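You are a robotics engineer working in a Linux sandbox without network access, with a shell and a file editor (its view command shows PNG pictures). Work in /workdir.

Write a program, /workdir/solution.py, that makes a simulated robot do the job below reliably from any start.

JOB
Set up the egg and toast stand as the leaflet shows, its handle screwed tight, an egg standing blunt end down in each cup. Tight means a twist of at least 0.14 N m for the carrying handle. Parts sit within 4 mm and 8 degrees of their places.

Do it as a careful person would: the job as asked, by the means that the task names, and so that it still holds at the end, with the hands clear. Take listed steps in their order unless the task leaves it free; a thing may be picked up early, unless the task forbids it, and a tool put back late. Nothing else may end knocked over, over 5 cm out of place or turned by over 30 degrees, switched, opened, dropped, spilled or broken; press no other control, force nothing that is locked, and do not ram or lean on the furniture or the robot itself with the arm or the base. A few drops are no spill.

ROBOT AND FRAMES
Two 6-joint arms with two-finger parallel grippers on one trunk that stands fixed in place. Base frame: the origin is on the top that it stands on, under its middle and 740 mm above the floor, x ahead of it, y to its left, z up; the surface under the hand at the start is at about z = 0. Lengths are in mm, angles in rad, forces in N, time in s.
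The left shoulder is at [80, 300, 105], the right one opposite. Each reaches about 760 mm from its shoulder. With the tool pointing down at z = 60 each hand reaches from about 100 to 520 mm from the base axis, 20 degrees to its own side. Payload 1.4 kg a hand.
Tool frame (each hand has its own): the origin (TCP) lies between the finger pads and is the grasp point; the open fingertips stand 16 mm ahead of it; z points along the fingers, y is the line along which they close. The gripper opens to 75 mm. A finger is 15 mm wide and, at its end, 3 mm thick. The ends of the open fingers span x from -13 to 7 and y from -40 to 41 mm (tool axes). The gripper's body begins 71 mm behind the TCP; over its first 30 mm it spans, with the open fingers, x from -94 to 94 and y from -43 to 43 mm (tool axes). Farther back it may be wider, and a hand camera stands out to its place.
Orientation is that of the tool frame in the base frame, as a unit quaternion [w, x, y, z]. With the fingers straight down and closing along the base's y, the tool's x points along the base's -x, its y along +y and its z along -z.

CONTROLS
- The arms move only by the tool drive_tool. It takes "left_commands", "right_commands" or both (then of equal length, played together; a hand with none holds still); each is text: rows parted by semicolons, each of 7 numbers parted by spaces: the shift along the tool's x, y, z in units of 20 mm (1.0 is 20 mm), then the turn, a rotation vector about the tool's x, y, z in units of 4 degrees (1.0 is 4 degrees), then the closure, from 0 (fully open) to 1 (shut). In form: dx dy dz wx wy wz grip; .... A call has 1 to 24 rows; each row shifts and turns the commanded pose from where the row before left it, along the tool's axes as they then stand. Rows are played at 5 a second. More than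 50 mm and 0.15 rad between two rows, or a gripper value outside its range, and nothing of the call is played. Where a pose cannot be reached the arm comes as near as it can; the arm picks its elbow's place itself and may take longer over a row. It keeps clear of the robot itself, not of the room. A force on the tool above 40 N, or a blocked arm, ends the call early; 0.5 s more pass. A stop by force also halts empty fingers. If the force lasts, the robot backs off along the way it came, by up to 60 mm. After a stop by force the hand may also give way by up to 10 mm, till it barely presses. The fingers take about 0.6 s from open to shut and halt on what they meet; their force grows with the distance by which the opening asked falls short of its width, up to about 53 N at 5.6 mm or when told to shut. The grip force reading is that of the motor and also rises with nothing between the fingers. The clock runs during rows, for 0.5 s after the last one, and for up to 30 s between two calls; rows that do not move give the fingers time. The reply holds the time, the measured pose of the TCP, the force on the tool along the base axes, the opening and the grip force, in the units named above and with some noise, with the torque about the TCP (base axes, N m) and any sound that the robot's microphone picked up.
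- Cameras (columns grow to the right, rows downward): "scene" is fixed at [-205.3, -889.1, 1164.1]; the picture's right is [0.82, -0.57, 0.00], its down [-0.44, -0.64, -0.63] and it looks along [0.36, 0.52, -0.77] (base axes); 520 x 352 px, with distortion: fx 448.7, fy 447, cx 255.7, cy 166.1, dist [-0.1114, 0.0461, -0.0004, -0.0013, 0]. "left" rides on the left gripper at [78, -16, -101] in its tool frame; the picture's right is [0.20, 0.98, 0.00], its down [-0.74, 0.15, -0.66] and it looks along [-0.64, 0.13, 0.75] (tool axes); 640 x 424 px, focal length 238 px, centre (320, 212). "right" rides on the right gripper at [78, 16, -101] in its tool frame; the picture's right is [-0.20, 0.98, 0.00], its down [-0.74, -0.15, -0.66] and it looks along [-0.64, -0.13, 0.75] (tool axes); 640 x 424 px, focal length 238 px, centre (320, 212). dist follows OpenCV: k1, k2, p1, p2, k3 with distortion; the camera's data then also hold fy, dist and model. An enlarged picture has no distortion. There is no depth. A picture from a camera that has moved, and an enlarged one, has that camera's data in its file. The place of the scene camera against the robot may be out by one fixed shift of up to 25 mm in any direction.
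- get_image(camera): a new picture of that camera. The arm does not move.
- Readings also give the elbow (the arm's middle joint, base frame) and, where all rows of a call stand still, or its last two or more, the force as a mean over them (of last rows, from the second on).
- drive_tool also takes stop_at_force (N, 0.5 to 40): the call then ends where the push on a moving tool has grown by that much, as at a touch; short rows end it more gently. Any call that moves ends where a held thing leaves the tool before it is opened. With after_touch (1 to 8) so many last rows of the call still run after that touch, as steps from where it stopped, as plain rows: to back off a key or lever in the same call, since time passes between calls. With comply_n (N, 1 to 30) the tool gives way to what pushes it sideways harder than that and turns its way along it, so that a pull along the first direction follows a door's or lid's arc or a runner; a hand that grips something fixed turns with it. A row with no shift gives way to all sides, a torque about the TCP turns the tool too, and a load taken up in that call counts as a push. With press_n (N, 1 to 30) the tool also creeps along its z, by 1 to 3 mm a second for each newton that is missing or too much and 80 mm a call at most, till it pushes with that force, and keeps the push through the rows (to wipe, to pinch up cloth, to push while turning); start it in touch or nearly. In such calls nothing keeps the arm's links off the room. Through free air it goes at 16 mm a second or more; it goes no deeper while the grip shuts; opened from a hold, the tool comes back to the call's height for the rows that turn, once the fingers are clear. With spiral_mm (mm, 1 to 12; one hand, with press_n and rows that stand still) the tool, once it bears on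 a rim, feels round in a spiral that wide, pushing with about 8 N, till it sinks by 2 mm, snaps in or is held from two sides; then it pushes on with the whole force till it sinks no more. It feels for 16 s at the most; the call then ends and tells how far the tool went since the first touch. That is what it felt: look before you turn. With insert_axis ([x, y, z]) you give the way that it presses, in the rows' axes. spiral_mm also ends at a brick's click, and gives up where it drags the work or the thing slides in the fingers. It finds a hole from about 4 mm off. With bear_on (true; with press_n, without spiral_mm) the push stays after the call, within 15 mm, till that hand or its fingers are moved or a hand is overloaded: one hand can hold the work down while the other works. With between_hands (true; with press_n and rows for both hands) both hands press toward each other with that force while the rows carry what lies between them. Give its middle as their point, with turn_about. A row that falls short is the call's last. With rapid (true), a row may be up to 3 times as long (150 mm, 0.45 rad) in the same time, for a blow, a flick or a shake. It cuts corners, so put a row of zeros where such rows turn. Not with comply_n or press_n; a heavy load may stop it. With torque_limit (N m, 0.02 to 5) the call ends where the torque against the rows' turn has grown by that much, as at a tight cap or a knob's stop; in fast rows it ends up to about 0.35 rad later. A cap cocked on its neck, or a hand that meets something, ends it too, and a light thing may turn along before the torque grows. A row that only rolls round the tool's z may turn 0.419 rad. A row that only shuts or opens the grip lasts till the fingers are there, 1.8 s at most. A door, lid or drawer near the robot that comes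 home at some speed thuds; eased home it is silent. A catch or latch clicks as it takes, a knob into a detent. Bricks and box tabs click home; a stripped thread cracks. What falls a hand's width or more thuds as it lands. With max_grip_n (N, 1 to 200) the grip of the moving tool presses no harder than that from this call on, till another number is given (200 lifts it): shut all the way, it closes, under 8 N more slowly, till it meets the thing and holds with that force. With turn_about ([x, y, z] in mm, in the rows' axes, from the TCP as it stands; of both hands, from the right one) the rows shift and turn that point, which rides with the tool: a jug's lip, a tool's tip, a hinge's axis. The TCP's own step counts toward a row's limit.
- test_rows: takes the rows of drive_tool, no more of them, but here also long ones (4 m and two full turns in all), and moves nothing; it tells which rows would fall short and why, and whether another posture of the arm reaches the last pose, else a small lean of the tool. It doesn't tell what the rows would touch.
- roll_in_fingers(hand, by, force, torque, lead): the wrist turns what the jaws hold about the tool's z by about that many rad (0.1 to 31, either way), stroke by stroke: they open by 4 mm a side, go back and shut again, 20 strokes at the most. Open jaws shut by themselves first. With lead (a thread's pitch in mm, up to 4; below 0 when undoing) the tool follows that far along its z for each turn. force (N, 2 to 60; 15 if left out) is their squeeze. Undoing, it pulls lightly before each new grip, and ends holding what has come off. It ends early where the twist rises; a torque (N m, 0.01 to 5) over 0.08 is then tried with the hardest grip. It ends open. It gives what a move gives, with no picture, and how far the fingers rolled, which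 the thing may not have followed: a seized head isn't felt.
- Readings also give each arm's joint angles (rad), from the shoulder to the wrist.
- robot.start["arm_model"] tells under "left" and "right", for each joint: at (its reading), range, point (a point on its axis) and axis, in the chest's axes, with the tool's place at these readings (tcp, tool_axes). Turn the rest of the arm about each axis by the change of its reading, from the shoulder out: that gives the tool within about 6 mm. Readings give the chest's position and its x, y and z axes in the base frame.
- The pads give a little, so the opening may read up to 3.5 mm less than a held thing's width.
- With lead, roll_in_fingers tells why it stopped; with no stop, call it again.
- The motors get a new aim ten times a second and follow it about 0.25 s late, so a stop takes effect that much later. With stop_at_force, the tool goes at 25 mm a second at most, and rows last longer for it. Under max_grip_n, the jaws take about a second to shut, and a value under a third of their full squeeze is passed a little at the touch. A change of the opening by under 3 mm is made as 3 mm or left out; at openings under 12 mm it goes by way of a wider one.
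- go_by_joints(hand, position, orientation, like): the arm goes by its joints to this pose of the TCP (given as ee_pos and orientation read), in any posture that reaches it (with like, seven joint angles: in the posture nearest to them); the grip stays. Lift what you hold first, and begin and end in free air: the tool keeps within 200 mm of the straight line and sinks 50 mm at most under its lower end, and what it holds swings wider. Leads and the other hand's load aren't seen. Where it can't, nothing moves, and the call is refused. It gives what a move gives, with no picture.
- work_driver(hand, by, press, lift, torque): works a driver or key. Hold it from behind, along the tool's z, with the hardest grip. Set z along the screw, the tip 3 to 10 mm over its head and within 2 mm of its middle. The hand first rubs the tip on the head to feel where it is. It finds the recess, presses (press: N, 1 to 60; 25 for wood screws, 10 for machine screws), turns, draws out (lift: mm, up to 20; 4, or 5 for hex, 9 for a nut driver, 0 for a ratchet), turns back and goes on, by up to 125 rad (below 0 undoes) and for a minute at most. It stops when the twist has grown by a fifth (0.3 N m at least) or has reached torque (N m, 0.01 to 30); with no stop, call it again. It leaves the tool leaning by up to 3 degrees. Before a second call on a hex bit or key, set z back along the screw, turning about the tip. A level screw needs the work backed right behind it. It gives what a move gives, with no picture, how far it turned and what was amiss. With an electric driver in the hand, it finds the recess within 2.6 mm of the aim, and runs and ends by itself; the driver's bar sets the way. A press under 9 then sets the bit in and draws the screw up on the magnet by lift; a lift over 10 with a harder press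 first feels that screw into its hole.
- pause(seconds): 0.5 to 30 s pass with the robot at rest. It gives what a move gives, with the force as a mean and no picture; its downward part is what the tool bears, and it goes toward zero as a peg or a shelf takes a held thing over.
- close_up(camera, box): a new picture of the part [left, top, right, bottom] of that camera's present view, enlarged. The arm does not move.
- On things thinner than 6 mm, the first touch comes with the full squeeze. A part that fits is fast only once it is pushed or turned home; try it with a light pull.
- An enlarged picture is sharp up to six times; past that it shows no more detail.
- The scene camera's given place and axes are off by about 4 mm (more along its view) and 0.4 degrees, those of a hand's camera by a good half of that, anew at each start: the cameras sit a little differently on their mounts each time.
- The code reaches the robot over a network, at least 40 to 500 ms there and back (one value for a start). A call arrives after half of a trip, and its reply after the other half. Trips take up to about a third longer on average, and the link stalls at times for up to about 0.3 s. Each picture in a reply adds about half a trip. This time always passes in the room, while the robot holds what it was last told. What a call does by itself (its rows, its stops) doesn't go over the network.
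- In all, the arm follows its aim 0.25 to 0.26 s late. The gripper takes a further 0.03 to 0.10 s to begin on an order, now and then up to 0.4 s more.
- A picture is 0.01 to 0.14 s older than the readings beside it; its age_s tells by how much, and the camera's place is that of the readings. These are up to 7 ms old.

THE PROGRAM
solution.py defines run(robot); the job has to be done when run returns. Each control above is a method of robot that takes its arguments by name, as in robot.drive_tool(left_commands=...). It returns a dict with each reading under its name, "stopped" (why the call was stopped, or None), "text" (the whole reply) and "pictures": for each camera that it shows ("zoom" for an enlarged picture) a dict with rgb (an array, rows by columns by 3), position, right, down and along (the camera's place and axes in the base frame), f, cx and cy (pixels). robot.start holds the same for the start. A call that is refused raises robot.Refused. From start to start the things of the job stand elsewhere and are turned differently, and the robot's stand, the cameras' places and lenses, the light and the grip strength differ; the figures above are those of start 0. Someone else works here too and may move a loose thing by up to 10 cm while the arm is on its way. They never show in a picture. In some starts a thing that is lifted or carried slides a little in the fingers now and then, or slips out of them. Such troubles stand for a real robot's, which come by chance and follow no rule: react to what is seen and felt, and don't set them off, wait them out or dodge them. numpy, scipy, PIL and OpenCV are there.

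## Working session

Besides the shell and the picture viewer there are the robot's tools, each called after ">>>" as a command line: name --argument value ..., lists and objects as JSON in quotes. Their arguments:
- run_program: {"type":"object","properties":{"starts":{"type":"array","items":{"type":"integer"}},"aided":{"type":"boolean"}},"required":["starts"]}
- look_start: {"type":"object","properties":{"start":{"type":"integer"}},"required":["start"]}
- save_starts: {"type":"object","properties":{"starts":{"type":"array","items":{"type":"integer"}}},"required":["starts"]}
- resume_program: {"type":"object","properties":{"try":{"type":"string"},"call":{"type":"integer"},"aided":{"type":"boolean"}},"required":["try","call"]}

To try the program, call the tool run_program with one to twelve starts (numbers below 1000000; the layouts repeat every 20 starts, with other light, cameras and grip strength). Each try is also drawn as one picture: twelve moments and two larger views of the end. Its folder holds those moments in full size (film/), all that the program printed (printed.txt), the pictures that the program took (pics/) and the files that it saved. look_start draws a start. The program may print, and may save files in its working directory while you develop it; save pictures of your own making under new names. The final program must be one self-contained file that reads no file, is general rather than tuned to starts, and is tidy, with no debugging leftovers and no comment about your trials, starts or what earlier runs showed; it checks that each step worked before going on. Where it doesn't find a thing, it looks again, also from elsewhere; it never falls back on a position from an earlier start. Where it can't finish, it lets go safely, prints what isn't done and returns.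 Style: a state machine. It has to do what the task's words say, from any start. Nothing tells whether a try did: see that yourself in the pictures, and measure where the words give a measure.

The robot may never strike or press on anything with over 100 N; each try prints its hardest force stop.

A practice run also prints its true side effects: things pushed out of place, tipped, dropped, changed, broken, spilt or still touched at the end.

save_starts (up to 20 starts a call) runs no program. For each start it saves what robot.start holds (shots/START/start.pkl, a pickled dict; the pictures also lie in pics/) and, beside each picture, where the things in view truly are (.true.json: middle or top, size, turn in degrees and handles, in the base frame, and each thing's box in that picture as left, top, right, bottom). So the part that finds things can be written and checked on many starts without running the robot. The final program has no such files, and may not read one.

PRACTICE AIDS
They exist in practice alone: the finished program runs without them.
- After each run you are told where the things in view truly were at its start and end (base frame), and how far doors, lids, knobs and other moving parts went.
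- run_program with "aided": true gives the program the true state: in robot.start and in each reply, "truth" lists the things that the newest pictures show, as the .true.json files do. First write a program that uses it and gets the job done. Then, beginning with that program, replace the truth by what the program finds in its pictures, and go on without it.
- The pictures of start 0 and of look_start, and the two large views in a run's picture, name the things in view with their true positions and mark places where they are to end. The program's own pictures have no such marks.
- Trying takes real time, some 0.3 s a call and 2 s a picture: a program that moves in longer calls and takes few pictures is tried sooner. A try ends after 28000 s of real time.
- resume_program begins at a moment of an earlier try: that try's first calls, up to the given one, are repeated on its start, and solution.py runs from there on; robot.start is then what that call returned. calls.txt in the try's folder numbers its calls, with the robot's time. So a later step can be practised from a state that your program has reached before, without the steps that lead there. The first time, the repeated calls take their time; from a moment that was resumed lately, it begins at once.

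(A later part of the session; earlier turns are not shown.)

```bash
cd /workdir && cat src/8_hands.py
```

```text
# ---------------------------------------------------------------- handling parts

HOVER = 2.5
TIGHT = 0.27    # N m beyond what the running thread takes
THREAD_START = 4.0
TAKING_SLACK, LEAVING_SLACK = 16.0, 8.0
TOO_AWKWARD = 8.0
SHOVE = 42.0
NUDGES = [(0, 0, 0), (0, 0, 0), (0, 1, 0), (0, -1, 0), (1, 0, 0), (-1, 0, 0)]   # of the aim, after each miss


def opening(width, slack):
    return min(width + slack, FULL_GAP)


def headroom(kind, pose, tools):
    """How far the tool must rise for its fingers to be clear of a part."""
    return (placed(pose, kind.shape.bulk) @ [0, 0, 1, 1]).max() + 22 - tools[..., 2, 3] + 15 * (tilt_of(pose) > 0.3)


@dataclass(eq=False)
class Plan:
    """Which hand takes which part, with the tool at which pose in the part's frame, and to which seat."""
    cost: float
    hand: str
    part: Part
    grasp: np.ndarray
    width: float
    seat: Seat
    slack: float = TAKING_SLACK


def cheapest(plans):
    return min(plans, key=lambda plan: plan.cost, default=None)


class Hands:
    """Picks parts up and puts them into seats. A goal is a seat with the very turn that the held part is to get."""

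    def __init__(self, world, motion, eyes):
        self.world, self.motion, self.eyes, self.calibration = world, motion, eyes, world.calibration

    # ---- choosing a grasp

    def costs(self, hand, part, pose, grasps, gap):
        """How awkward it is to take or leave a part at a pose with each of some grasps; infinite if impossible."""
        tools = (pose @ grasps).reshape(-1, 4, 4)
        costs, rise = np.full(len(tools), np.inf), headroom(part.kind, pose, tools)
        path = [self.calibration.joints(hand, raised(tools, rise * share)) for share in (0, 0.25, 0.6, 1)]
        room = np.minimum(joint_room(path[0]), joint_room(path[2]))
        able = np.flatnonzero((room > 0) & (joint_room(path[3]) > -0.02) & (tools[:, 2, 2] < -0.4))
        if len(able):
            obstacles = Obstacles(self.world, hand, ignoring=[part], other_arm=[PARKED_HIGH])
            clear = np.min([obstacles.clearance(q[able], gap) for q in path], axis=0)
            reach = length(tools[able, :3, 3] - ARM_FOOT[hand])
            sight_lines = np.linspace(apply(pose, 14 * Z), apply(tools[able], CAMERA_PLACE[hand]), 16, axis=1)[:, 2:]
            awkward = (9 * np.exp(-room[able] / 0.035) + 5 * np.exp(-clear / 4.5) + np.exp(-clear / 15)
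                       + (reach / 500) ** 2 + abs(path[0][able, 4:]) @ [0.6, 0.1] + 0.6 * obstacles.blocks(sight_lines))
            costs[able] = np.where(clear > -3, awkward, np.inf)
            DEV["cost"] = room[able], clear, reach  # DEV
        return costs.reshape(grasps.shape[:-2])

    def reluctance(self, hand, part, grasps):
        """The extra cost of grasps for a hand that has fumbled the part, and for being like one that failed."""
        unlike = [(self.world.pose(part) @ grasps - failed) / [0.5, 0.5, 0.5, 20] for failed in self.world.failed_grasps]
        return 2 * (part.fumbled_by.count(hand) + sum(np.exp(-(d ** 2).sum((-1, -2))) for d in unlike))

    def plans(self, hand, parts, seat):
        """For each part the best ways of taking it that also suit a seat. One that hems in a fallen part is preferred."""
        kind, goal, fallen = seat.kind, self.world.pose(seat), any(part.is_fallen() for part in parts)
        for family in kind.grasps + kind.fallen_grasps * fallen:
            grasps = kind.symmetries() @ family.poses[:, None]
            leaving = self.costs(hand, parts[0], goal, grasps, opening(family.width, LEAVING_SLACK)).min(1)
            able = leaving < TOO_AWKWARD
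            grasps, onward = grasps[able], (family.costs + 1.5 * leaving)[able, None]
            for part, slack in product(parts if able.any() else [], [TAKING_SLACK] + [LEAVING_SLACK] * fallen):
                taking = self.costs(hand, part, self.world.pose(part), grasps, opening(family.width, slack))
                total = np.where(taking < TOO_AWKWARD, taking + onward + self.reluctance(hand, part, grasps), np.inf)
                cost = total.min() + (TAKING_SLACK - slack) / 5 - 3 * self.world.hems_in(part)
                if np.isfinite(cost):
                    yield Plan(cost, hand, part, grasps.reshape(-1, 4, 4)[total.argmin()], family.width, seat, slack)

    def shoves(self, hand, part):
        """Plans for pushing a fallen part, with the fingers shut, to where it has more room on the same surface."""
        world, pose = self.world, self.world.pose(part)
        bulk = placed(pose, part.kind.shape.bulk)
        tip = np.r_[apply(pose, part.kind.shape.middle)[:2], world.ground(bulk[:, :3]).max() + 3]
        tilts, rolls = grid((0.05, 0.3, 0.55), np.linspace(-1.6, 1.6, 9))
        tools = shift(tip) @ pointing(bearing(tip - ARM_FOOT[hand]), tilts, rolls) @ shift(-FINGERTIP * Z)
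        for step in ring(SHOVE, 0, 16):
            way = shift(np.linspace(0, step, 5))
            room, levels = gaps(placed(way, bulk), world.bulk([part])), world.ground(apply(way, bulk[:, :3]))
            if room.min() > min(room[0], 0) - 3 and np.isin(levels, levels[0]).all():
                nearing = shift(np.linspace(-2.5 * step, step, 50))[:, None] @ tools
                touch = (finger_distance(apply(inverse(nearing), bulk[:, :3]), 0) < bulk[:, 3] + 2).any(-1).argmax(0)
                starts = nearing[touch - 1, np.arange(len(tools))]
                costs = self.costs(hand, part, pose, inverse(pose) @ way[:, None] @ starts, 0).max(0)
                costs = np.where(touch > 0, costs + self.reluctance(hand, part, inverse(pose) @ starts), np.inf)
                remote = abs(length((tip + step - ARM_FOOT[hand])[:2]) - 320)
                if np.isfinite(costs.min()):
                    yield Plan(costs.min() - room[-1] / 4 + remote / 25, hand, part, inverse(pose) @ starts[costs.argmin()],
                               0, Seat(part.kind, "table", shift(step) @ pose), slack=1)

    def best_plan(self, parts, seat):
        return cheapest(plan for hand in SIDE for plan in self.plans(hand, parts, seat))

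    def best_shove(self, parts):
        return cheapest(plan for hand, part in product(SIDE, parts) if part.is_fallen() for plan in self.shoves(hand, part))

    def aim(self, hand, seat):
        """Of the turns in which the held part fits a seat, the one that suits the arm best: its cost and the goal."""
        part, turns = self.world.held(hand), seat.kind.symmetries()
        costs = self.costs(hand, part, self.world.pose(seat), turns @ inverse(part.pose), part.width)
        return costs.min(), replace(seat, pose=seat.pose @ turns[costs.argmin()])

    # ---- taking

    def looseness(self, part):
        """The covariance of a part's play where it stands or lies."""
        if part.is_fallen():
            return spread(0.7, 0.03, shift(part.kind.shape.middle))
        return spread(0.5, part.kind.lean, shift(max(self.world.sunk(part), 0) / 2 * Z))

    def spot(self, view, part, distance):
        """Sees whether a part is still about where it was, and where exactly."""
        doubt = self.calibration.doubt(view, part.frame, part.pose) + self.looseness(part)
        level = turn(-untwist(self.world.pose(part))[3:])
        doubts = [doubt + spread([d, d, 0.3], 0.005, level) for d in (0.4 * distance, distance)]
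        return self.eyes.refit(part, [view], *doubts, support=0.46 if part.is_fallen() and not part.kind.tones else 0.55)

    def check_undisturbed(self, hand, part, distance):
        """Looks whether a part, and the loose ones near it, are still where they were. A seated one stays with its seat."""
        view = self.eyes.look(hand)
        anchored = self.eyes.orient(view)
        near = [other for other in self.world.parts if other.frame == "table" and other is not part
                and length((other.pose - self.world.pose(part))[:2, 3]) < 160 and self.eyes.share(view, other) > 0.8]
        gone = [other for other in [part] + near if self.spot(view, other, distance) is False and not anchored.get(other.frame)]
        for other in gone:
            self.world.forget(other)
        if gone:
            raise Setback(f"the {gone[0].kind.name} is not where it was")

    def reach_for(self, plan):
        """Brings the fingers down to a part."""
        world, motion, hand, part = self.world, self.motion, plan.hand, plan.part
        rise = headroom(part.kind, world.pose(part), world.pose(part) @ plan.grasp)
        above = self.calibration.joints(hand, raised(world.pose(part) @ plan.grasp, rise))
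        motion.travel(hand, lifted(hand, above, 12), gap=opening(plan.width, plan.slack))
        self.check_undisturbed(hand, part, 5)
        motion.slide(hand, raised(world.pose(part) @ plan.grasp, rise), world.pose(part) @ plan.grasp, stride=7)
        if (world.frame(hand) - world.pose(part) @ plan.grasp)[2, 3] > 14:
            raise Setback(f"the fingers do not get down to the {part.kind.name}")
        self.check_undisturbed(hand, part, 3)
        motion.settle(hand, world.pose(part) @ plan.grasp, 2.0, free=not part.is_fallen())
        for depth in (3, 6, 9) if part.is_fallen() else ():
            motion.slide(hand, raised(world.pose(part) @ plan.grasp, -depth), stride=2, free=False)
            if (world.frame(hand) - world.pose(part) @ plan.grasp)[2, 3] < -0.5:
                break

    def shove(self, plan):
        """Pushes a part along the surface. As it may roll, it has to be looked for afterward."""
        world, hand, part = self.world, plan.hand, plan.part
        world.failed_grasps.append(world.pose(part) @ plan.grasp)
        self.reach_for(plan)
        start, end = world.frame(hand), world.pose(plan.seat) @ plan.grasp
        self.motion.slide(hand, end, shift(0.12 * (start - end)[:3, 3]) @ end, stride=3, free=False)
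        part.frame, part.pose = plan.seat.frame, plan.seat.pose
        self.withdraw(hand, part)
        world.forget(part)

    def pick(self, plan):
        """Takes a part and lifts it. The grasp counts as failed till that is done."""
        world, motion, hand, part = self.world, self.motion, plan.hand, plan.part
        world.failed_grasps.append(world.pose(part) @ plan.grasp)
        self.reach_for(plan)
        world.vacate(part)
        world.attach(part, hand)
        part.width = plan.width
        motion.close(hand, part.kind.squeeze)
        log("gripped", part.kind.name, world.arms[hand].gap, untwist(part.pose @ plan.grasp)[:3])  # DEV
        self.centre(part, plan.grasp)
        self.check_grip(hand)
        motion.rise(hand, 30, stride=6, free=False)
        dev_drop(self, hand, "lift")  # DEV
        self.check_grip(hand)
        world.failed_grasps.pop()

    def centre(self, part, grasp):
        """The closing fingers bring a part into their middle and square with their pads."""
        part.pose = twist(untwist(part.pose @ grasp) * [1, 0, 1, 0, 1, 0]) @ inverse(grasp)
        part.doubt = self.slipped(part, 1.0)

    def slipped(self, part, size):
        """The covariance of a held part's pose after some sliding in the fingers. A spoon's bowl stays flat on the pads."""
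        wobble = 0.06 if part.kind.name == "egg" else 0.015
        sliding = spread([1.5, 0.6, 1.5], [wobble, 0.05, wobble], inverse(part.pose) @ shift(6 * Z))
        freedom = np.r_[np.ones(5), 0.1 if part.kind.name == "spoon" and part.width < 6 else 1]
        return (part.doubt + size ** 2 * sliding) * np.outer(freedom, freedom)

    def check_grip(self, hand, part=None):
        part = part or self.world.held(hand)
        if abs(self.world.arms[hand].gap - part.width) > 2.2 + 0.06 * part.width:
            raise Setback(f"the {part.kind.name} is not in the fingers as it should be")

    # ---- seating

    def gauge(self, hand, goal, slip=1.0):
        """Measures the held part against its goal, with each camera that sees it. Tells if one of them saw the seat."""
        part, world, eyes = self.world.held(hand), self.world, self.eyes
        mouth = apply(world.pose(goal), box((-45, 45), (-45, 45), [goal.entry]))
        around = np.vstack([mouth, apply(world.pose(part), part.kind.shape.corners)])
        cameras = [hand] + [camera for camera in (OTHER[hand], "scene") if eyes.would_show(camera, part)]
        seen = eyes.look_at(cameras, goal.frame, around)
        if False in seen.values() and not any(seen.values()):
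            raise Setback(f"the {goal.frame} is not where it was")
        views = [view for view in seen if seen[view] or view.camera == hand]
        if eyes.refit(part, views, *(self.slipped(part, size) for size in (slip, 3.0))) is False:
            if not eyes.refit(part, views, self.slipped(part, 7.0), self.slipped(part, 7.0)):
                raise Setback(f"the {part.kind.name} does not show in the fingers")
        return any(seen.values())

    def tool_for(self, hand, goal, height):
        """The tool's pose that holds the part this high over its goal."""
        return raised(self.world.pose(goal) @ inverse(self.world.held(hand).pose), height)

    def offset(self, hand, goal):
        """The held part's twist from its goal."""
        return untwist(inverse(self.world.pose(goal)) @ self.world.pose(self.world.held(hand)))

    def miss(self, hand, goal):
        """How far the held part's feet are beside their holes."""
        x = self.offset(hand, goal)
        return math.hypot(x[0], abs(x[1]) + (30 * abs(x[5]) if goal.kind.name == "hoop" else 0))

    def carry(self, hand, seat):
        """Brings the held part over a seat, and gives its goal there."""
        part = self.world.held(hand)
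        self.eyes.refit(part, [self.eyes.look(hand)], part.doubt, self.slipped(part, 4.0), support=0.7)
        for _ in range(3):
            cost, goal = self.aim(hand, seat)
            if not np.isfinite(cost):
                break
            tool = self.tool_for(hand, goal, seat.entry + 16)
            self.motion.travel(hand, self.calibration.joints(hand, tool))
            dev_drop(self, hand, "carry")  # DEV
            self.check_grip(hand)
            self.gauge(hand, goal)
            change = untwist(inverse(tool) @ self.tool_for(hand, goal, seat.entry + 16))
            if length(change[:3]) < 6 and length(change[3:]) < 0.12:
                return goal
        raise Setback(f"the {seat.kind.name} cannot be seated as it is held")

    def watch(self, hand, goal):
        """Has the other hand look on, unless it does already."""
        other = OTHER[hand]
        if self.motion.is_parked(other) and self.motion.visit(other, self.eyes.vantages(other, self.world.held(hand))):
            log("watch", self.world.arms[other].q)  # DEV
            self.gauge(hand, goal)

    def line_up(self, hand, goal, height):
        """Comes down to a height over the goal till the joints, which move in little jerks, stop near enough."""
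        misses = []
        while len(misses) < 5 and min(misses[-1:], default=FAR) > 0.6 + 0.1 * len(misses):
            if self.offset(hand, goal)[2] < height + 3:
                self.motion.slide(hand, self.tool_for(hand, goal, height + 5), stride=4)
            self.motion.slide(hand, self.tool_for(hand, goal, height), stride=2.5)
            log("  lined", self.offset(hand, goal)[:3], 1000 * self.offset(hand, goal)[3:])  # DEV
            misses.append(self.miss(hand, goal))
            if len(misses) >= 3 and min(misses) > 2.5:
                raise Setback(f"something is in the way of the {goal.kind.name}")

    def insert(self, hand, goal):
        """Lowers the held part into the mouth of its seat, anew where it meets the rim."""
        sure, misses = goal.kind.name != "hoop", 0
        for attempt in range(8):
            aim = replace(goal, pose=goal.pose @ shift(NUDGES[misses % len(NUDGES)]))
            if not sure:
                self.watch(hand, goal)
            self.line_up(hand, aim, goal.entry + HOVER)
            sure = self.gauge(hand, goal, slip=0.3) and attempt < 2
            log("hover", self.offset(hand, goal)[:3], 1000 * self.offset(hand, goal)[3:])  # DEV
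            if self.miss(hand, aim) > 1.1 + 0.1 * attempt:
                continue
            self.motion.slide(hand, self.tool_for(hand, aim, goal.entry - 7), stride=2, free=False)
            log("tap", self.offset(hand, goal)[:3], 1000 * self.offset(hand, goal)[3:], self.world.arms[hand].force)  # DEV
            if self.offset(hand, goal)[2] < goal.entry - 3:
                return
            self.motion.slide(hand, self.tool_for(hand, goal, goal.entry + HOVER + 6), stride=4, free=False)
            sure, misses = False, misses + 1
        raise Setback(f"the {goal.kind.name} does not go in")

    def push_home(self, hand, goal):
        """Slides the held part down its seat, and sees that it has come to the height at which it should rest."""
        rest = THREAD_START if goal.kind.name == "handle" else 0.0
        for attempt in range(3):
            self.motion.slide(hand, self.tool_for(hand, goal, rest - 1.5 - 2 * attempt), stride=3, free=False)
            log("home", self.offset(hand, goal)[:3], 1000 * self.offset(hand, goal)[3:], self.world.arms[hand].force)  # DEV
            if not rest + 1.5 < self.offset(hand, goal)[2] < rest + 8 or self.miss(hand, goal) > 3.5:
                break
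        self.motion.ease(hand)
        for look in (self.gauge, self.watch):
            look(hand, goal)
            log("rests", self.offset(hand, goal)[:3], 1000 * self.offset(hand, goal)[3:])  # DEV
            if self.offset(hand, goal)[2] < (rest + goal.entry) / 2 and self.miss(hand, goal) < 7:
                return
        raise Setback(f"the {goal.kind.name} does not go home")

    def set_down(self, hand, goal):
        """Lowers the held part onto the table."""
        self.motion.slide(hand, self.tool_for(hand, goal, goal.entry + 4), stride=4)
        self.motion.slide(hand, self.tool_for(hand, goal, -3), stride=2, free=False)
        self.motion.ease(hand)

    def lay_aside(self, hand):
        """Puts the held part down in a free place, however it is held."""
        world, motion, part = self.world, self.motion, self.world.held(hand)
        spot = world.free_spots(hand, [part])[0]
        tool = shift(spot) @ pointing(bearing(spot - ARM_FOOT[hand]), 0.2)
        under = (placed(tool @ part.pose, part.kind.shape.bulk) @ [0, 0, 1, -1]).min()
        tool = raised(tool, max(spot[2] - under, FINGERTIP + 3))
        motion.travel(hand, self.calibration.joints(hand, raised(tool, 30)))
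        motion.slide(hand, tool, stride=3, free=False)
        self.release(hand, "table")
        motion.rise(hand, 60)
        world.forget(part)

    def release(self, hand, frame):
        """Lets the held part go."""
        part = self.world.held(hand)
        self.world.attach(part, frame)
        self.motion.open(hand, opening(part.width, LEAVING_SLACK))

    def withdraw(self, hand, part):
        self.motion.rise(hand, headroom(part.kind, self.world.pose(part), self.world.frame(hand)), stride=7)

    def examine(self, part, cameras):
        """Measures a part that was put down. Tells whether it is there, or None if no camera shows its place."""
        around = apply(self.world.pose(part), np.vstack([box((-50, 50), (-50, 50), [10]), part.kind.shape.corners]))
        seen = self.eyes.look_at([camera for camera in cameras if self.eyes.would_show(camera, part)], part.frame, around)
        return self.measure(part, [view for view in seen if seen[view] is not False])

    def measure(self, part, views):
        return self.eyes.refit(part, views, self.looseness(part) + spread([0.3, 0.3, 1.5], 0.01),
                               4 * self.looseness(part) + spread(3, 0.03))

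    # ---- screwing

    def stroke(self, hand, part):
        """The grasps of the handle's knob in the longest clockwise stroke that a hand can make."""
        upright = self.world.frame("base") @ shift(part.pose[2, 3] * Z)
        ahead = bearing(upright[:3, 3] - ARM_FOOT[hand]) - yaw_of(upright)
        strokes = turn(Z, ahead + np.arange(1.82, -1.83, -0.14)) @ part.kind.grasps[0].poses[1:, None]
        able = joint_room(self.calibration.joints(hand, upright @ strokes)) > 0.05
        best = np.argmax(able.sum(1) - np.arange(len(able)))
        return strokes[best, able[best]]

    def wind_back(self, hand, part, stroke):
        """Takes the open fingers round the knob to the start of a stroke."""
        tools = self.world.frame("base") @ shift(part.pose[2, 3] * Z) @ stroke
        nearest = length(untwist(inverse(self.world.frame(hand)) @ tools)[:, 3:]).argmin()
        self.motion.open(hand, opening(part.width, TAKING_SLACK))
        self.motion.follow(hand, self.calibration.joints(hand, tools[nearest::-1]))

    def wind_on(self, hand, part, stroke, twists):
        """Turns the handle through a stroke, noting the twists that it takes. Tells whether it has become tight."""
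        arm, height = self.world.arms[hand], part.pose[2, 3]
        tools = self.world.frame("base") @ shift(height * Z) @ stroke
        self.motion.settle(hand, tools[0], 2.0)
        self.motion.close(hand, part.kind.squeeze)
        self.check_grip(hand, part)
        path, stiff = self.calibration.joints(hand, raised(tools[1:], -2.5)), 0
        while len(path) and stiff < 2:
            rows = 1 if stiff else 2 if height < 0.9 else 4 if height < 1.8 else 13
            self.motion.follow(hand, path[:rows], free=False)
            path = path[rows:]
            running = np.median(twists) if len(twists) > 3 else 0.12
            stiff = stiff + 1 if arm.torque[2] - running > TIGHT else 0
            twists.append(arm.torque[2])
        log("stroke", height, np.array(twists[-9:]))  # DEV
        self.motion.ease(hand)
        return stiff == 2
```

```bash
cd /workdir && cat src/5_world.py
```

```text
# ---------------------------------------------------------------- what the robot knows


class Setback(Exception):
    """A step did not turn out as planned."""


class NoWay(Setback):
    """An arm cannot get to a place, and has not set out."""


class Grasps:
    """Poses of the tool in a part's frame that all give the same width between the pads, each with a cost.

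    The pads meet one of some points a depth ahead of the TCP, and the tool tilts by some degrees toward an azimuth.
    """

    def __init__(self, width, points, depth, tilts, best_tilt=0, azimuth=0.0, roll=0.0):
        points = np.reshape(points, (-1, 3))
        index, tilt = grid(np.arange(len(points)), tilts)
        self.width = width
        self.poses = shift(points[index]) @ pointing(azimuth, tilt * DEG, roll) @ shift(-self.contact(depth, tilt * DEG))
        self.costs = np.minimum(abs(tilt - best_tilt), 60) / 30 + abs(points[index, 0]) / 40

    def contact(self, depth, tilt):
        return depth * Z


class SideGrasps(Grasps):
    """Grasps of a part that lies on its side. The depth tells how far the fingertips reach below its axis."""

    def contact(self, depth, tilt):
        down = np.outer(-np.sign(tilt) * np.cos(tilt), X) + np.outer(abs(np.sin(tilt)), Z)
        return np.outer(2.5 + 5.5 * np.clip(3 * down[:, 0], -1, 1), X) + FINGERTIP * Z - depth * down


def resting(shape, axis, angle):
    """The pose of a shape that is tipped over on a level surface, with its middle over the origin."""
    T = turn(axis, angle * DEG) @ shift(-shape.middle)
    return raised(T, -apply(T, np.vstack(shape.pieces))[:, 2].min())


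@dataclass(eq=False)
class Kind:
    """One sort of part and how to handle it."""
    name: str
    shape: Shape
    tones: tuple        # the least and the most of its two colour tones, if it has a colour of its own
    turns: int          # in how many equal turns about its axis it looks the same
    squeeze: float
    lean: tuple         # how much it may lean and turn where it stands
    falls: tuple        # by how many degrees it tips when it falls; on a bare surface by the first
    grasps: list
    fallen_grasps: list

    def symmetries(self):
        return turn(Z, np.arange(self.turns) * 2 * math.pi / self.turns)


ROUND, HARD, QUARTER = 24, 200, math.pi / 2
ACROSS = [-120, -105, -90, -75, 75, 90, 105, 120]                   # tilts at which a lying part can be shifted
RIGHTING = [*range(-62, -29, 4), 58, 62, 65, -135, 135, *ACROSS]    # and those at which it can also be turned over
KINDS = {kind.name: kind for kind in [
    Kind("handle", HANDLE, ((0.25, 0.05), (0.95, 0.65)), ROUND, HARD, (0.01, 0.01, 0.01), (88, 72, 0),
         [Grasps(27.2, 98 * Z, 5, range(0, 41, 5), 5)],
         [SideGrasps(27.2, 96 * Z, 9, RIGHTING), SideGrasps(9.4, 46 * Z, 7, ACROSS)]),
    Kind("hoop", HOOP, None, 2, HARD, (0.05, 0.005, 0.012), (90, 70, 50, 30, 110, 8),
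         [Grasps(4.2, HOOP.path[22:47:3], 8, range(-8, 53, 4)), Grasps(64.2, 45 * Z, 4, range(0, 56, 4), azimuth=QUARTER)],
         [SideGrasps(64.2, 48 * Z, 2, RIGHTING, azimuth=QUARTER), SideGrasps(4.2, HOOP.path[34], 2, [-90, 90], azimuth=QUARTER, roll=QUARTER),
          SideGrasps(4.2, box((-30, 30), [0], (20, 45)), 2, ACROSS, azimuth=QUARTER)]),
    Kind("salt pot", SALT, ((-0.2, -0.15), (0.22, 0.3)), ROUND, 25, (0.015, 0.015, 0.01), (90, 0),
         [Grasps(27.4, 45 * Z, 6, range(-10, 41, 10), 10)],
         [SideGrasps(27.4, 40 * Z, 9, RIGHTING), SideGrasps(27.4, 15 * Z, 9, ACROSS),
          SideGrasps(57.4, 29 * Z, 9, [-90, 90], roll=QUARTER)]),
    Kind("cup", CUP, ((-1.2, -0.7), (-0.12, -0.03)), ROUND, 20, (0.015, 0.015, 0.01), (75, 95, 180, 25, 0),
         [Grasps(44.5, 35 * Z, 6, range(0, 33, 8), 8)],
         [SideGrasps(44.5, 35 * Z, 10, RIGHTING), Grasps(29.4, 8 * Z, 7, range(-225, -89, 15))]),
    Kind("egg", EGG, ((0.1, 0.15), (0.8, 0.65)), ROUND, 11, (0.05, 0.05, 0.01), (95, 60, 25, 130, 165, 0),
         [Grasps(40.5, 25 * Z, 8, range(0, 25, 8), 8)],
         [SideGrasps(40.5, 24 * Z, 10, RIGHTING)]),
    Kind("spoon", SPOON, None, 2, HARD, (0.035, 0.035, 0.025), (91, 72, 110, 50),
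         [Grasps(4.0, 88 * Z, 5, range(0, 56, 5), 15)],
         [SideGrasps(8.4, 52 * Z, 3.5, RIGHTING, azimuth=QUARTER), SideGrasps(8.4, [8 * Z, 30 * Z], 3.5, ACROSS, azimuth=QUARTER)])]}


@dataclass(eq=False)
class Part:
    """A part with its pose in the frame of what holds it: the table, the rack, the base or a hand."""
    kind: Kind
    frame: str
    pose: np.ndarray
    doubt: np.ndarray = field(default_factory=lambda: spread(2, 0.02))
    width: float = None
    fumbled_by: tuple = ()

    def is_fallen(self):
        return self.frame not in SIDE and tilt_of(self.pose) > 0.3


@dataclass(eq=False)
class Seat:
    """A place for a part on the base, the rack or the table."""
    kind: Kind
    frame: str
    pose: np.ndarray
    entry: float = 0.0  # how far the part sinks from the seat's mouth
    holes: tuple = ()
    part: Part = None
    tries: int = 0
    put_off: bool = False
    done: bool = False


def leaflet():
    """The seats on the base in the leaflet's order."""
    def sunk(name, holes, yaw=0.0):
        return Seat(KINDS[name], "base", standing(*np.mean(holes, 0)[:2], -HOLE_DEPTH, yaw), HOLE_DEPTH, holes)

    return ([Seat(KINDS["handle"], "base", np.eye(4), STUD_HEIGHT)] + [sunk("hoop", pair, math.pi / 2) for pair in HOOP_HOLES]
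            + [sunk("salt pot", [SALT_HOLE])] + [sunk("cup", [hole]) for hole in CUP_HOLES]
            + [Seat(KINDS["egg"], "base", standing(x, y, 12), 14) for x, y, _, _ in CUP_HOLES]
            + [sunk("spoon", [hole]) for hole in SPOON_HOLES])


def rack_sockets():
    def socket(name, pose, depth, radius, legs):
        return Seat(KINDS[name], "rack", pose, depth, [(*apply(pose, [x, 0, depth]), radius) for x in legs])

    return ([socket("hoop", pose, 14, 3.2, (-30, 30)) for pose in RACK_HOOPS]
            + [socket("spoon", pose, 18, 5.1, (0,)) for pose in RACK_SPOONS])


class Arm:
    """An arm as its motors know it: the angles that it was told, those that it reads, and why they differ.

    A joint comes to rest short of its command by a sag and, against its last motion, by a drag. Both are learnt.
    The shoulder's drag grows as the arm leans out.
    """

    def __init__(self, hand, start):
        self.hand, self.closure = hand, 0.0
        self.read(start)
        self.told = self.q
        self.mount = inverse(forward(hand, self.q)) @ camera_pose(start["pictures"][hand])
        self.lag = np.column_stack([np.zeros(6), [0.005, 0.011, 0.009, 0.009, 0.009, 0.007]])
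        self.lag_cov = np.tile(np.diag([0.005, 0.003]) ** 2, (6, 1, 1))

    def read(self, reply):
        w, x, y, z = reply[f"{self.hand}_orientation"]
        self.q = backward(self.hand, twist(np.r_[reply[f"{self.hand}_ee_pos"], Rotation.from_quat([x, y, z, w]).as_rotvec()]))
        self.gap = reply[f"{self.hand}_finger_gap"]
        self.force, self.torque = np.array(reply[f"{self.hand}_force"]), np.array(reply[f"{self.hand}_torque"])

    @staticmethod
    def burden(q):
        return np.array([1, 1 + 0.9 * math.sin(q[1]), 1, 1, 1, 1])

    def commands(self, path):
        """The commands that take the joints along a path, and each joint's last sense of motion, from -1 to 1."""
        sense, commands = np.zeros(6), []
        for before, q in zip([self.q, *path], path):
            sense = np.clip(sense + (q - before) / 0.0015, -1, 1)
            commands.append(q + self.lag[:, 0] + sense * self.burden(q) * self.lag[:, 1])
        return commands, sense

    def learn_lag(self, sense, travel):
        """Takes in where a move has ended. A joint that has not followed shows only the least that its drag can be."""
        self.lag_cov += np.diag([0.003, 0.001]) ** 2 * min(1.0, 0.03 + abs(travel).max())
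        for j in np.flatnonzero(abs(sense) == 1):
            h, cov = np.array([1, sense[j] * self.burden(self.q)[j]]), self.lag_cov[j]
            surprise = np.clip(self.told[j] - self.q[j] - h @ self.lag[j], -0.015, 0.015)
            if sense[j] * surprise > 0 or abs(travel[j]) > 0.002:
                gain = cov @ h / (h @ cov @ h + 0.003 ** 2)
                self.lag[j] += gain * surprise
                self.lag_cov[j] = cov - np.outer(gain, h @ cov)


class World:
    """Where the arms, the landmarks and the parts are believed to be."""

    def __init__(self, start):
        self.calibration = Calibration()
        self.arms = {hand: Arm(hand, start) for hand in SIDE}
        self.landmarks, self.parts, self.seats = set(), [], leaflet()
        self.holders = rack_sockets()   # and the eggs' rings, once these are found
        self.last_seen, self.failed_grasps, self.surveyed = {}, [], False

    def frame(self, name):
        if name in SIDE:
            return self.calibration.tool(name, self.arms[name].q)
        return self.calibration.landmark(name) if name in LEVELS else np.eye(4)

    def pose(self, part):
        return self.frame(part.frame) @ part.pose

    def attach(self, part, frame):
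        part.frame, part.pose = frame, inverse(self.frame(frame)) @ self.pose(part)

    def held(self, hand):
        return next((part for part in self.parts if part.frame == hand), None)

    def missing(self, kind):
        return sum(seat.kind is kind for seat in self.seats) - sum(part.kind is kind for part in self.parts)

    def add(self, kind, pose):
        self.parts.append(Part(kind, "table", pose))
        self.occupy(self.parts[-1])

    def forget(self, part):
        self.last_seen[part.kind.name] = self.pose(part)[:3, 3] * [1, 1, 0]
        self.vacate(part)
        self.parts.remove(part)

    def vacate(self, part):
        for seat in self.seats + self.holders:
            if seat.part is part:
                seat.part, seat.done = None, False

    def occupy(self, part):
        for seat in self.free_seats(part.kind):
            if length((self.pose(seat) - self.pose(part))[:3, 3]) < 10:
                self.attach(part, seat.frame)
                seat.part = part

    def can_take(self, seat):
        """Whether a seat is there to be filled: an egg's only once its cup stands."""
        return seat.kind.name != "egg" or seat.frame != "base" or self.seats[self.seats.index(seat) - len(CUP_HOLES)].done

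    def free_seats(self, kind):
        return [seat for seat in self.seats + self.holders if seat.kind is kind and not seat.part and self.can_take(seat)]

    def shape(self, landmark, close=False):
        """What is to be seen of a landmark; from close by, the rack's free sockets tell more than its rim."""
        holes = [hole for seat in self.seats + self.holders if seat.frame == landmark and not seat.part for hole in seat.holes]
        if landmark == "base":
            return base_shape(holes)
        return holes_alone(holes, BRIGHTER) if close and holes else TRAY

    def bulk(self, ignoring=()):
        """Balls for the parts, the rack's sockets and the eggs' rings."""
        bulk = [placed(self.pose(part), part.kind.shape.bulk) for part in self.parts if part not in ignoring]
        for seat in self.holders if "rack" in self.landmarks else []:
            bulk += [placed(self.frame(seat.frame), balls([x, y, z - r - 3], r + 4)) for x, y, z, r in seat.holes]
            bulk += [] if seat.holes else [placed(self.pose(seat), balls(ring(16, 3, 10), 3))]
        return np.vstack([POLE] + bulk)

    def leaflet_front(self):
        """The leaflet stands behind the trays and leans away from the robot."""
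        return max([self.frame(name)[0, 3] + TRAY_HALF[0] + 5 for name in self.landmarks - {"base"}], default=500.0)

    def left_wall(self):
        """A wall may stand close by the left arm, though not close by the rack."""
        return max([430.0] + [self.frame(name)[1, 3] + TRAY_HALF[1] + 210 for name in self.landmarks])

    def ground(self, points):
        """The height of what lies under points."""
        height = np.zeros(points.shape[:-1])
        for name in self.landmarks:
            half, top = (BASE_HALF, BASE_TOP) if name == "base" else (TRAY_HALF, TRAY_FLOOR)
            over = (abs(apply(inverse(self.frame(name)), points)[..., :2]) < half).all(-1)
            height = np.maximum(height, over * top)
        return height

    def sunk(self, part):
        """How much of a part's lower end is hidden in a socket, a hole or a cup, or is too near its rim to tell from it."""
        for seat in self.seats[1:] + self.holders:
            if seat.kind is part.kind:
                offset = inverse(self.pose(seat)) @ self.pose(part)
                if length(offset[:2, 3]) < 10 and tilt_of(offset) < 0.3:
                    return seat.entry + 4 - offset[2, 3]
        return -1.0

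    def could_rest(self, kind, pose):
        """Whether a part at a pose would be borne up all round its middle."""
        bulk = placed(pose, kind.shape.bulk)
        over = bulk[:, 2] - bulk[:, 3] - self.ground(bulk[:, :3])
        touches = bulk[(over < 9) | (gaps(bulk[:, None], self.bulk()) < 7), :3] - apply(pose, kind.shape.middle)
        return over.min() > -HOLE_DEPTH - 4 and (touches @ ring(1, 0, 12).T).max(0, initial=-FAR).min() > -10

    def hems_in(self, part):
        """Whether a standing part is close by a fallen one."""
        return not part.is_fallen() and any(other.is_fallen() and length((self.pose(other) - self.pose(part))[:2, 3]) < 75
                                            for other in self.parts)

    def free_spots(self, hand, ignoring=()):
        """The two roomiest level places within an arm's easy reach."""
        right, left = self.frame("tray")[1, 3] - TRAY_HALF[1], self.left_wall() - 200
        spots = box(np.arange(140, self.leaflet_front() - 70, 25), np.arange(right, left, 25), [0])
        spots = spots[abs(length((spots - ARM_FOOT[hand])[:, :2]) - 350) < 90]
        heights = self.ground(spots[:, None] + lathe((0, 30), (0, 60), count=10))
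        spots[:, 2] = heights.max(1)
        room = gaps(balls(spots, 0)[:, None], self.bulk(ignoring), 150) - 15 * np.ptp(heights, axis=1) - 4 * spots[:, 2]
        best = spots[room.argmax()]
        return best, spots[np.where(length(spots - best) > 90, room, -np.inf).argmax()]


class Hull:
    """Convex pieces as their face planes, for a cautious measure of distance."""

    def __init__(self, pieces):
        planes = [np.unique(ConvexHull(piece).equations.round(6), axis=0) for piece in pieces]
        self.planes, self.starts = np.vstack(planes), np.cumsum([0] + [len(p) for p in planes[:-1]])

    def distance(self, points):
        return np.maximum.reduceat(points @ self.planes[:, :3].T + self.planes[:, 3], self.starts, axis=-1).min(-1)


FINGER_HULL = Hull(FINGER)
BODY_HULL = {hand: Hull(pieces) for hand, pieces in GRIPPER_BODY.items()}
FAR, TALLEST = 40.0, 115.0


def finger_distance(points, gap):
    """How far points in the tool's frame are from the fingers."""
    return FINGER_HULL.distance(np.stack([points[..., 0], abs(points[..., 1]) - gap / 2, points[..., 2]], -1))


def gaps(a, b, most=FAR):
    """The least distance between two sets of balls."""
    apart = length(a[..., :, None, :3] - b[..., None, :, :3]) - a[..., :, None, 3] - b[..., None, :, 3]
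    return apart.min((-1, -2), initial=most)


class Obstacles:
    """All that one arm must keep clear of; the other arm counts where it is, or else in each of some postures."""

    def __init__(self, world, hand, ignoring=(), other_arm=()):
        self.world, self.hand = world, hand
        postures = other_arm or [world.arms[OTHER[hand]].q]
        self.robot = np.vstack([POLE] + [link for q in postures for link in arm_bulk(OTHER[hand], q)])
        self.bulk = np.vstack([self.robot, world.bulk([world.held(hand), *ignoring])])

    def room_clearance(self, bulk):
        points, radius = bulk[..., :3], bulk[..., 3]
        over = points[..., 2] - (self.world.ground(points) if self.world.surveyed else TALLEST)
        before = 0.87 * (self.world.leaflet_front() + 0.55 * np.minimum(points[..., 2], 260) - points[..., 0])
        return (np.min([over, before, self.world.left_wall() - points[..., 1]], axis=0) - radius).min(-1)

    def gripper_clearance(self, tools, gap):
        corners = np.vstack(finger_pieces(gap) + GRIPPER_BODY[self.hand])
        may_touch = corners[:, 2] == FINGERTIP
        clear = np.minimum(self.room_clearance(placed(tools, balls(corners, -8.0 * may_touch))), FAR)
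        local = apply(inverse(tools), self.bulk[:, :3])
        poses, near = np.nonzero((abs(local - [3, 0, -92]) - self.bulk[:, 3:] < np.array([105, 62, 108]) + FAR).all(-1))
        if len(near):
            points = local[poses, near]
            distance = np.minimum(BODY_HULL[self.hand].distance(points), finger_distance(points, gap))
            np.minimum.at(clear, poses, distance - self.bulk[near, 3])
        return clear

    def blocks(self, lines):
        """Whether anything stands in each of some lines of points."""
        distance, nearest = KDTree(self.bulk[:, :3]).query(lines)
        return (distance - self.bulk[nearest, 3] < 6).any(-1)

    def load_clearance(self, loads):
        clear = self.room_clearance(loads)
        for i, load in enumerate(loads):
            middle = load[:, :3].mean(0)
            reach = (length(load[:, :3] - middle) + load[:, 3]).max() + FAR
            clear[i] = min(clear[i], gaps(load, self.bulk[length(self.bulk[:, :3] - middle) - self.bulk[:, 3] < reach]))
        return clear

    def clearance(self, q, gap, load=None):
        """For rows of joint angles, how far the arm, its gripper and the balls of a load are from anything else."""
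        tools = self.world.calibration.tool(self.hand, q)
        upper, fore, gripper = arm_bulk(self.hand, q)
        measures = [self.gripper_clearance(tools, gap), gaps(fore, self.robot), self.room_clearance(fore),
                    2.5 * gaps(upper, gripper) - 10]
        if load is not None:
            measures.append(self.load_clearance(placed(tools, load)))
        return np.min(measures, axis=0)
```

```bash
cd /workdir && cat src/6_motion.py
```

```text
# ---------------------------------------------------------------- motion

PARKED = np.array([0.0, -0.35, 1.5, 1.4, 0.0, 0.0])
PARKED_HIGH = np.array([0.0, -0.4, 1.0, 1.3, 0.0, 0.0])
DETOURS = [(0, 0), (35, 0), (75, 0), (125, 0), (60, 80), (130, 130), (190, 40)]   # upward, and toward the arm's foot
MARGIN, CRUISE = 18.0, 80.0


def displaced(hand, q, offset):
    """Joint angles that move the TCP by an offset; the tool tilts outward, or else comes nearer, where it must."""
    T = shift(offset) @ forward(hand, q)
    outward = np.array([math.cos(q[0]), math.sin(q[0]), 0])
    pulls, tilts = grid(np.arange(0, 200, 25), np.arange(0, 0.7, 0.02))
    options = backward(hand, shift(np.outer(-pulls, outward)) @ turned_about(T, T[:3, 3], np.cross(outward, Z), tilts))
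    options = options[(joint_room(options) > min(0.02, joint_room(q) - 0.01)) & (abs(options[:, 0] - q[0]) < 0.6)]
    return options[0] if len(options) else q


def lifted(hand, q, rise, pull=0.0):
    return displaced(hand, q, [-pull * math.cos(q[0]), -pull * math.sin(q[0]), rise])


def paced(hand, path, strides):
    """Joint angles along a dense path, about a stride of the tool apart."""
    tools = forward(hand, path)
    steps = untwist(inverse(tools[:-1]) @ tools[1:])
    run = np.r_[0, np.cumsum(np.maximum(length(steps[:, :3]), 320 * length(steps[:, 3:])) / strides + 1e-9)]
    at = np.linspace(0, run[-1], math.ceil(run[-1]) + 1)
    return np.stack([np.interp(at, run, angles) for angles in path.T], 1)


class Router:
    """Finds an arm's way round obstacles, with a margin that may shrink only toward the way's two ends."""

    def __init__(self, obstacles, gap, load):
        self.obstacles, self.hand, self.gap, self.load = obstacles, obstacles.hand, gap, load

    def through(self, *corners):
        return paced(self.hand, np.vstack([np.linspace(a, b, 16) for a, b in zip(corners, corners[1:])]), 10)

    def clearance(self, path):
        return self.obstacles.clearance(path, self.gap, self.load)

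    def best(self, paths):
        """The first of some paths that keeps its margin, or else the least cramped one."""
        rated = []
        for path in paths:
            clear, gained = self.clearance(path), 2.0 * np.arange(len(path)) - 2
            if (clear >= np.minimum(MARGIN, np.minimum(clear[0] + gained, clear[-1] + gained[::-1]))).all():
                return path
            rated.append((np.exp(-clear / 2).sum(), path))
        return min(rated, key=lambda item: item[0])[1]

    def detours(self, q, far):
        """Places over an end of a way; on a far way only those high enough to pass over small things that were moved."""
        places = np.array([lifted(self.hand, q, *detour) for detour in DETOURS])
        under = balls(FINGERTIP * Z, 0) if self.load is None else self.load
        heights = placed(forward(self.hand, places), under)[..., 2].min(1)
        return places[heights >= min(CRUISE, heights.max())] if far else places

    def arch(self, start, goal):
        far = length((forward(self.hand, start) - forward(self.hand, goal))[:2, 3]) > 60
        outs, ins = self.detours(start, far), self.detours(goal, far)
        return self.best(sorted([self.through(start, a, b, goal) for a in outs for b in ins], key=len))

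    def way_out(self, q):
        """The roomiest short path out of a tight place."""
        offsets = np.vstack([ring(20, 40, 8), ring(45, 25, 8), ring(35, 75, 8), [40 * Z, 80 * Z]])
        paths = [np.linspace(q, displaced(self.hand, q, offset), 8) for offset in offsets]
        return min(paths, key=lambda path: np.exp(-self.clearance(path) / 6) @ [0, 1, 1, 1, 1, 1, 1, 4])

    def ways(self, start, goal):
        yield self.arch(start, goal)
        out, back = self.way_out(start), self.way_out(goal)[::-1]
        for head, tail in (([start], back), (out, [goal]), (out, back)):
            yield self.through(*head, *self.arch(head[-1], tail[0]), *tail)

    def route(self, start, goal):
        """The joint angles for each row of a move, which is slower at its ends and in tight places."""
        path = self.best(self.ways(start, goal))
        clear, ramp = self.clearance(path), 10 + 9 * np.arange(len(path) - 1)
        if clear.min() < 6: log("tight route", self.hand, clear[0], clear.min(), clear[-1])  # DEV
        if clear.min() < min(5, clear[0], max(clear[-1], -3)) - 3:
            raise NoWay(f"the {self.hand} arm has no free way")
        room = 1.3 * ndimage.minimum_filter1d(clear, 3)[1:]
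        return paced(self.hand, path, np.clip(np.min([room, ramp, ramp[::-1]], axis=0), 8, 38))[1:]


class Motion:
    """Moves arms and fingers. Poses are true ones, as far as the calibration knows."""

    def __init__(self, robot, world):
        self.robot, self.world, self.calibration = robot, world, world.calibration
        self.bumps = 0

    def take_in(self, reply):
        for hand, arm in self.world.arms.items():
            before = arm.q
            arm.read(reply)
            self.calibration.moved(hand, abs(arm.q - before))

    def relax(self, hand):
        """Tells the arm to be where it is, which also makes its command known again."""
        arm = self.world.arms[hand]
        arm.told = np.clip(arm.q + arm.lag[:, 0], JOINT_MIN, JOINT_MAX)
        T = forward(hand, arm.told)
        x, y, z, w = Rotation.from_matrix(T[:3, :3]).as_quat().tolist()
        try:
            self.take_in(self.robot.go_by_joints(hand=hand, position=T[:3, 3].tolist(), orientation=[w, x, y, z]))
        except self.robot.Refused:
            log("relax refused")  # DEV
            arm.lag_cov[:, 0, 0] += 0.02 ** 2

    def drive(self, hand, commands, **options):
        """Plays joint commands as rows of the tool."""
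        arm, rows = self.world.arms[hand], []
        commands = np.clip(commands, JOINT_MIN + 0.002, JOINT_MAX - 0.002)
        for before, q in zip([arm.told, *commands], commands):
            step = untwist(inverse(forward(hand, before)) @ forward(hand, q))
            count = 1 + int(max(length(step[:3]) / 48, length(step[3:]) / 0.145))
            tools = forward(hand, np.linspace(before, q, count + 1))
            rows.extend(untwist(inverse(tools[:-1]) @ tools[1:]) / np.repeat([20, 4 * DEG], 3))
        arm.told = commands[-1]
        for chunk in np.array_split(rows, math.ceil(len(rows) / 24)):
            text = ";".join(" ".join(f"{value:.5f}" for value in [*row, arm.closure]) for row in chunk)
            reply = self.robot.drive_tool(**{f"{hand}_commands": text}, **options)
            self.take_in(reply)
            if reply["stopped"] or any("out of reach" in key for key in reply):
                self.bumps += "blocked" in str(reply["stopped"])
                self.relax(hand)
                raise Setback(f"the {hand} arm was stopped: {reply['stopped'] or 'out of reach'}")

    def follow(self, hand, path, free=True):
        """Takes the joints along a path; a move in free air also shows how much they lag."""
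        arm = self.world.arms[hand]
        if joint_room(np.asarray(path)).min() < -0.035:
            raise Setback(f"the {hand} arm does not reach")
        before, (commands, sense) = arm.q, arm.commands(path)
        self.drive(hand, commands)
        if free:
            arm.learn_lag(sense, arm.q - before)

    def travel(self, hand, goal, gap=None):
        """Goes round obstacles to a set of joint angles, and brings empty fingers to a gap on the way."""
        arm, part = self.world.arms[hand], self.world.held(hand)
        if joint_room(goal) < -0.03:
            raise Setback(f"the {hand} arm does not reach")
        if gap is not None:
            arm.closure = 1 - gap / FULL_GAP
        elif abs(goal - arm.q).max() < (0.005 if part else 0.04):
            return
        self.make_way(hand, goal)
        load = placed(part.pose, part.kind.shape.bulk) if part else None
        self.follow(hand, Router(Obstacles(self.world, hand), max(arm.gap, gap or 0), load).route(arm.q, goal))

    def parking(self, hand, others):
        """Where an arm can wait while the other one takes up some joint angles."""
        swept = np.concatenate(arm_bulk(OTHER[hand], others), -2).reshape(-1, 4)
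        return PARKED if gaps(swept, np.vstack(arm_bulk(hand, PARKED))) > MARGIN else PARKED_HIGH

    def make_way(self, hand, goal):
        """Raises the other arm if it is parked too near an arm's way."""
        other = self.world.arms[OTHER[hand]]
        way = np.linspace(lifted(hand, self.world.arms[hand].q, 50), lifted(hand, goal, 50), 8)
        if abs(other.q - PARKED).max() < 0.1 and self.parking(other.hand, np.vstack([way, goal])) is PARKED_HIGH:
            self.follow(other.hand, paced(other.hand, np.linspace(other.q, PARKED_HIGH, 16), 25)[1:])

    def line(self, hand, start, poses, stride):
        tools = []
        for a, b in zip([start, *poses], poses):
            step = untwist(inverse(a) @ b)
            count = max(1, math.ceil(max(length(step[:3]), 160 * length(step[3:])) / stride))
            tools.extend(a @ twist(np.outer(np.arange(1, count + 1) / count, step)))
        return self.calibration.joints(hand, np.array(tools))

    def slide(self, hand, *poses, stride=10.0, free=True):
        """Moves the tool along straight lines through poses."""
        self.follow(hand, self.line(hand, self.world.frame(hand), poses, stride), free)

    def rise(self, hand, height, stride=10.0, free=True):
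        goal = self.calibration.tool(hand, lifted(hand, self.world.arms[hand].q, height))
        self.slide(hand, goal, stride=stride, free=free)

    def settle(self, hand, pose, tolerance, free=True):
        for _ in range(3):
            if length(self.world.frame(hand)[:3, 3] - pose[:3, 3]) <= tolerance:
                return
            self.slide(hand, pose, stride=4, free=free)

    def ease(self, hand):
        """Takes the push off whatever the tool touches."""
        arm = self.world.arms[hand]
        self.drive(hand, [arm.q + arm.lag[:, 0]])

    def open(self, hand, gap):
        arm = self.world.arms[hand]
        arm.closure = 1 - min(gap, FULL_GAP) / FULL_GAP
        self.drive(hand, [arm.told] * 2)

    def close(self, hand, squeeze, rows=6):
        arm = self.world.arms[hand]
        arm.closure = 1.0
        self.drive(hand, [arm.q + arm.lag[:, 0]] * rows, max_grip_n=squeeze)

    def visit(self, hand, goals):
        """Goes to the first of some goals to which there is a free way. Tells whether there was one."""
        for goal in goals[:4]:
            try:
                self.travel(hand, goal)
                return True
            except NoWay:
                continue
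        return False

    def is_parked(self, hand):
        return min(abs(self.world.arms[hand].q - q).max() for q in (PARKED, PARKED_HIGH)) < 0.1

    def park(self, hand):
        if not self.is_parked(hand):
            self.travel(hand, self.parking(hand, self.world.arms[OTHER[hand]].q))

    def clear_away(self, hand):
        """Parks an empty hand, if it has a free way."""
        with suppress(NoWay):
            if not self.world.held(hand):
                self.park(hand)
```

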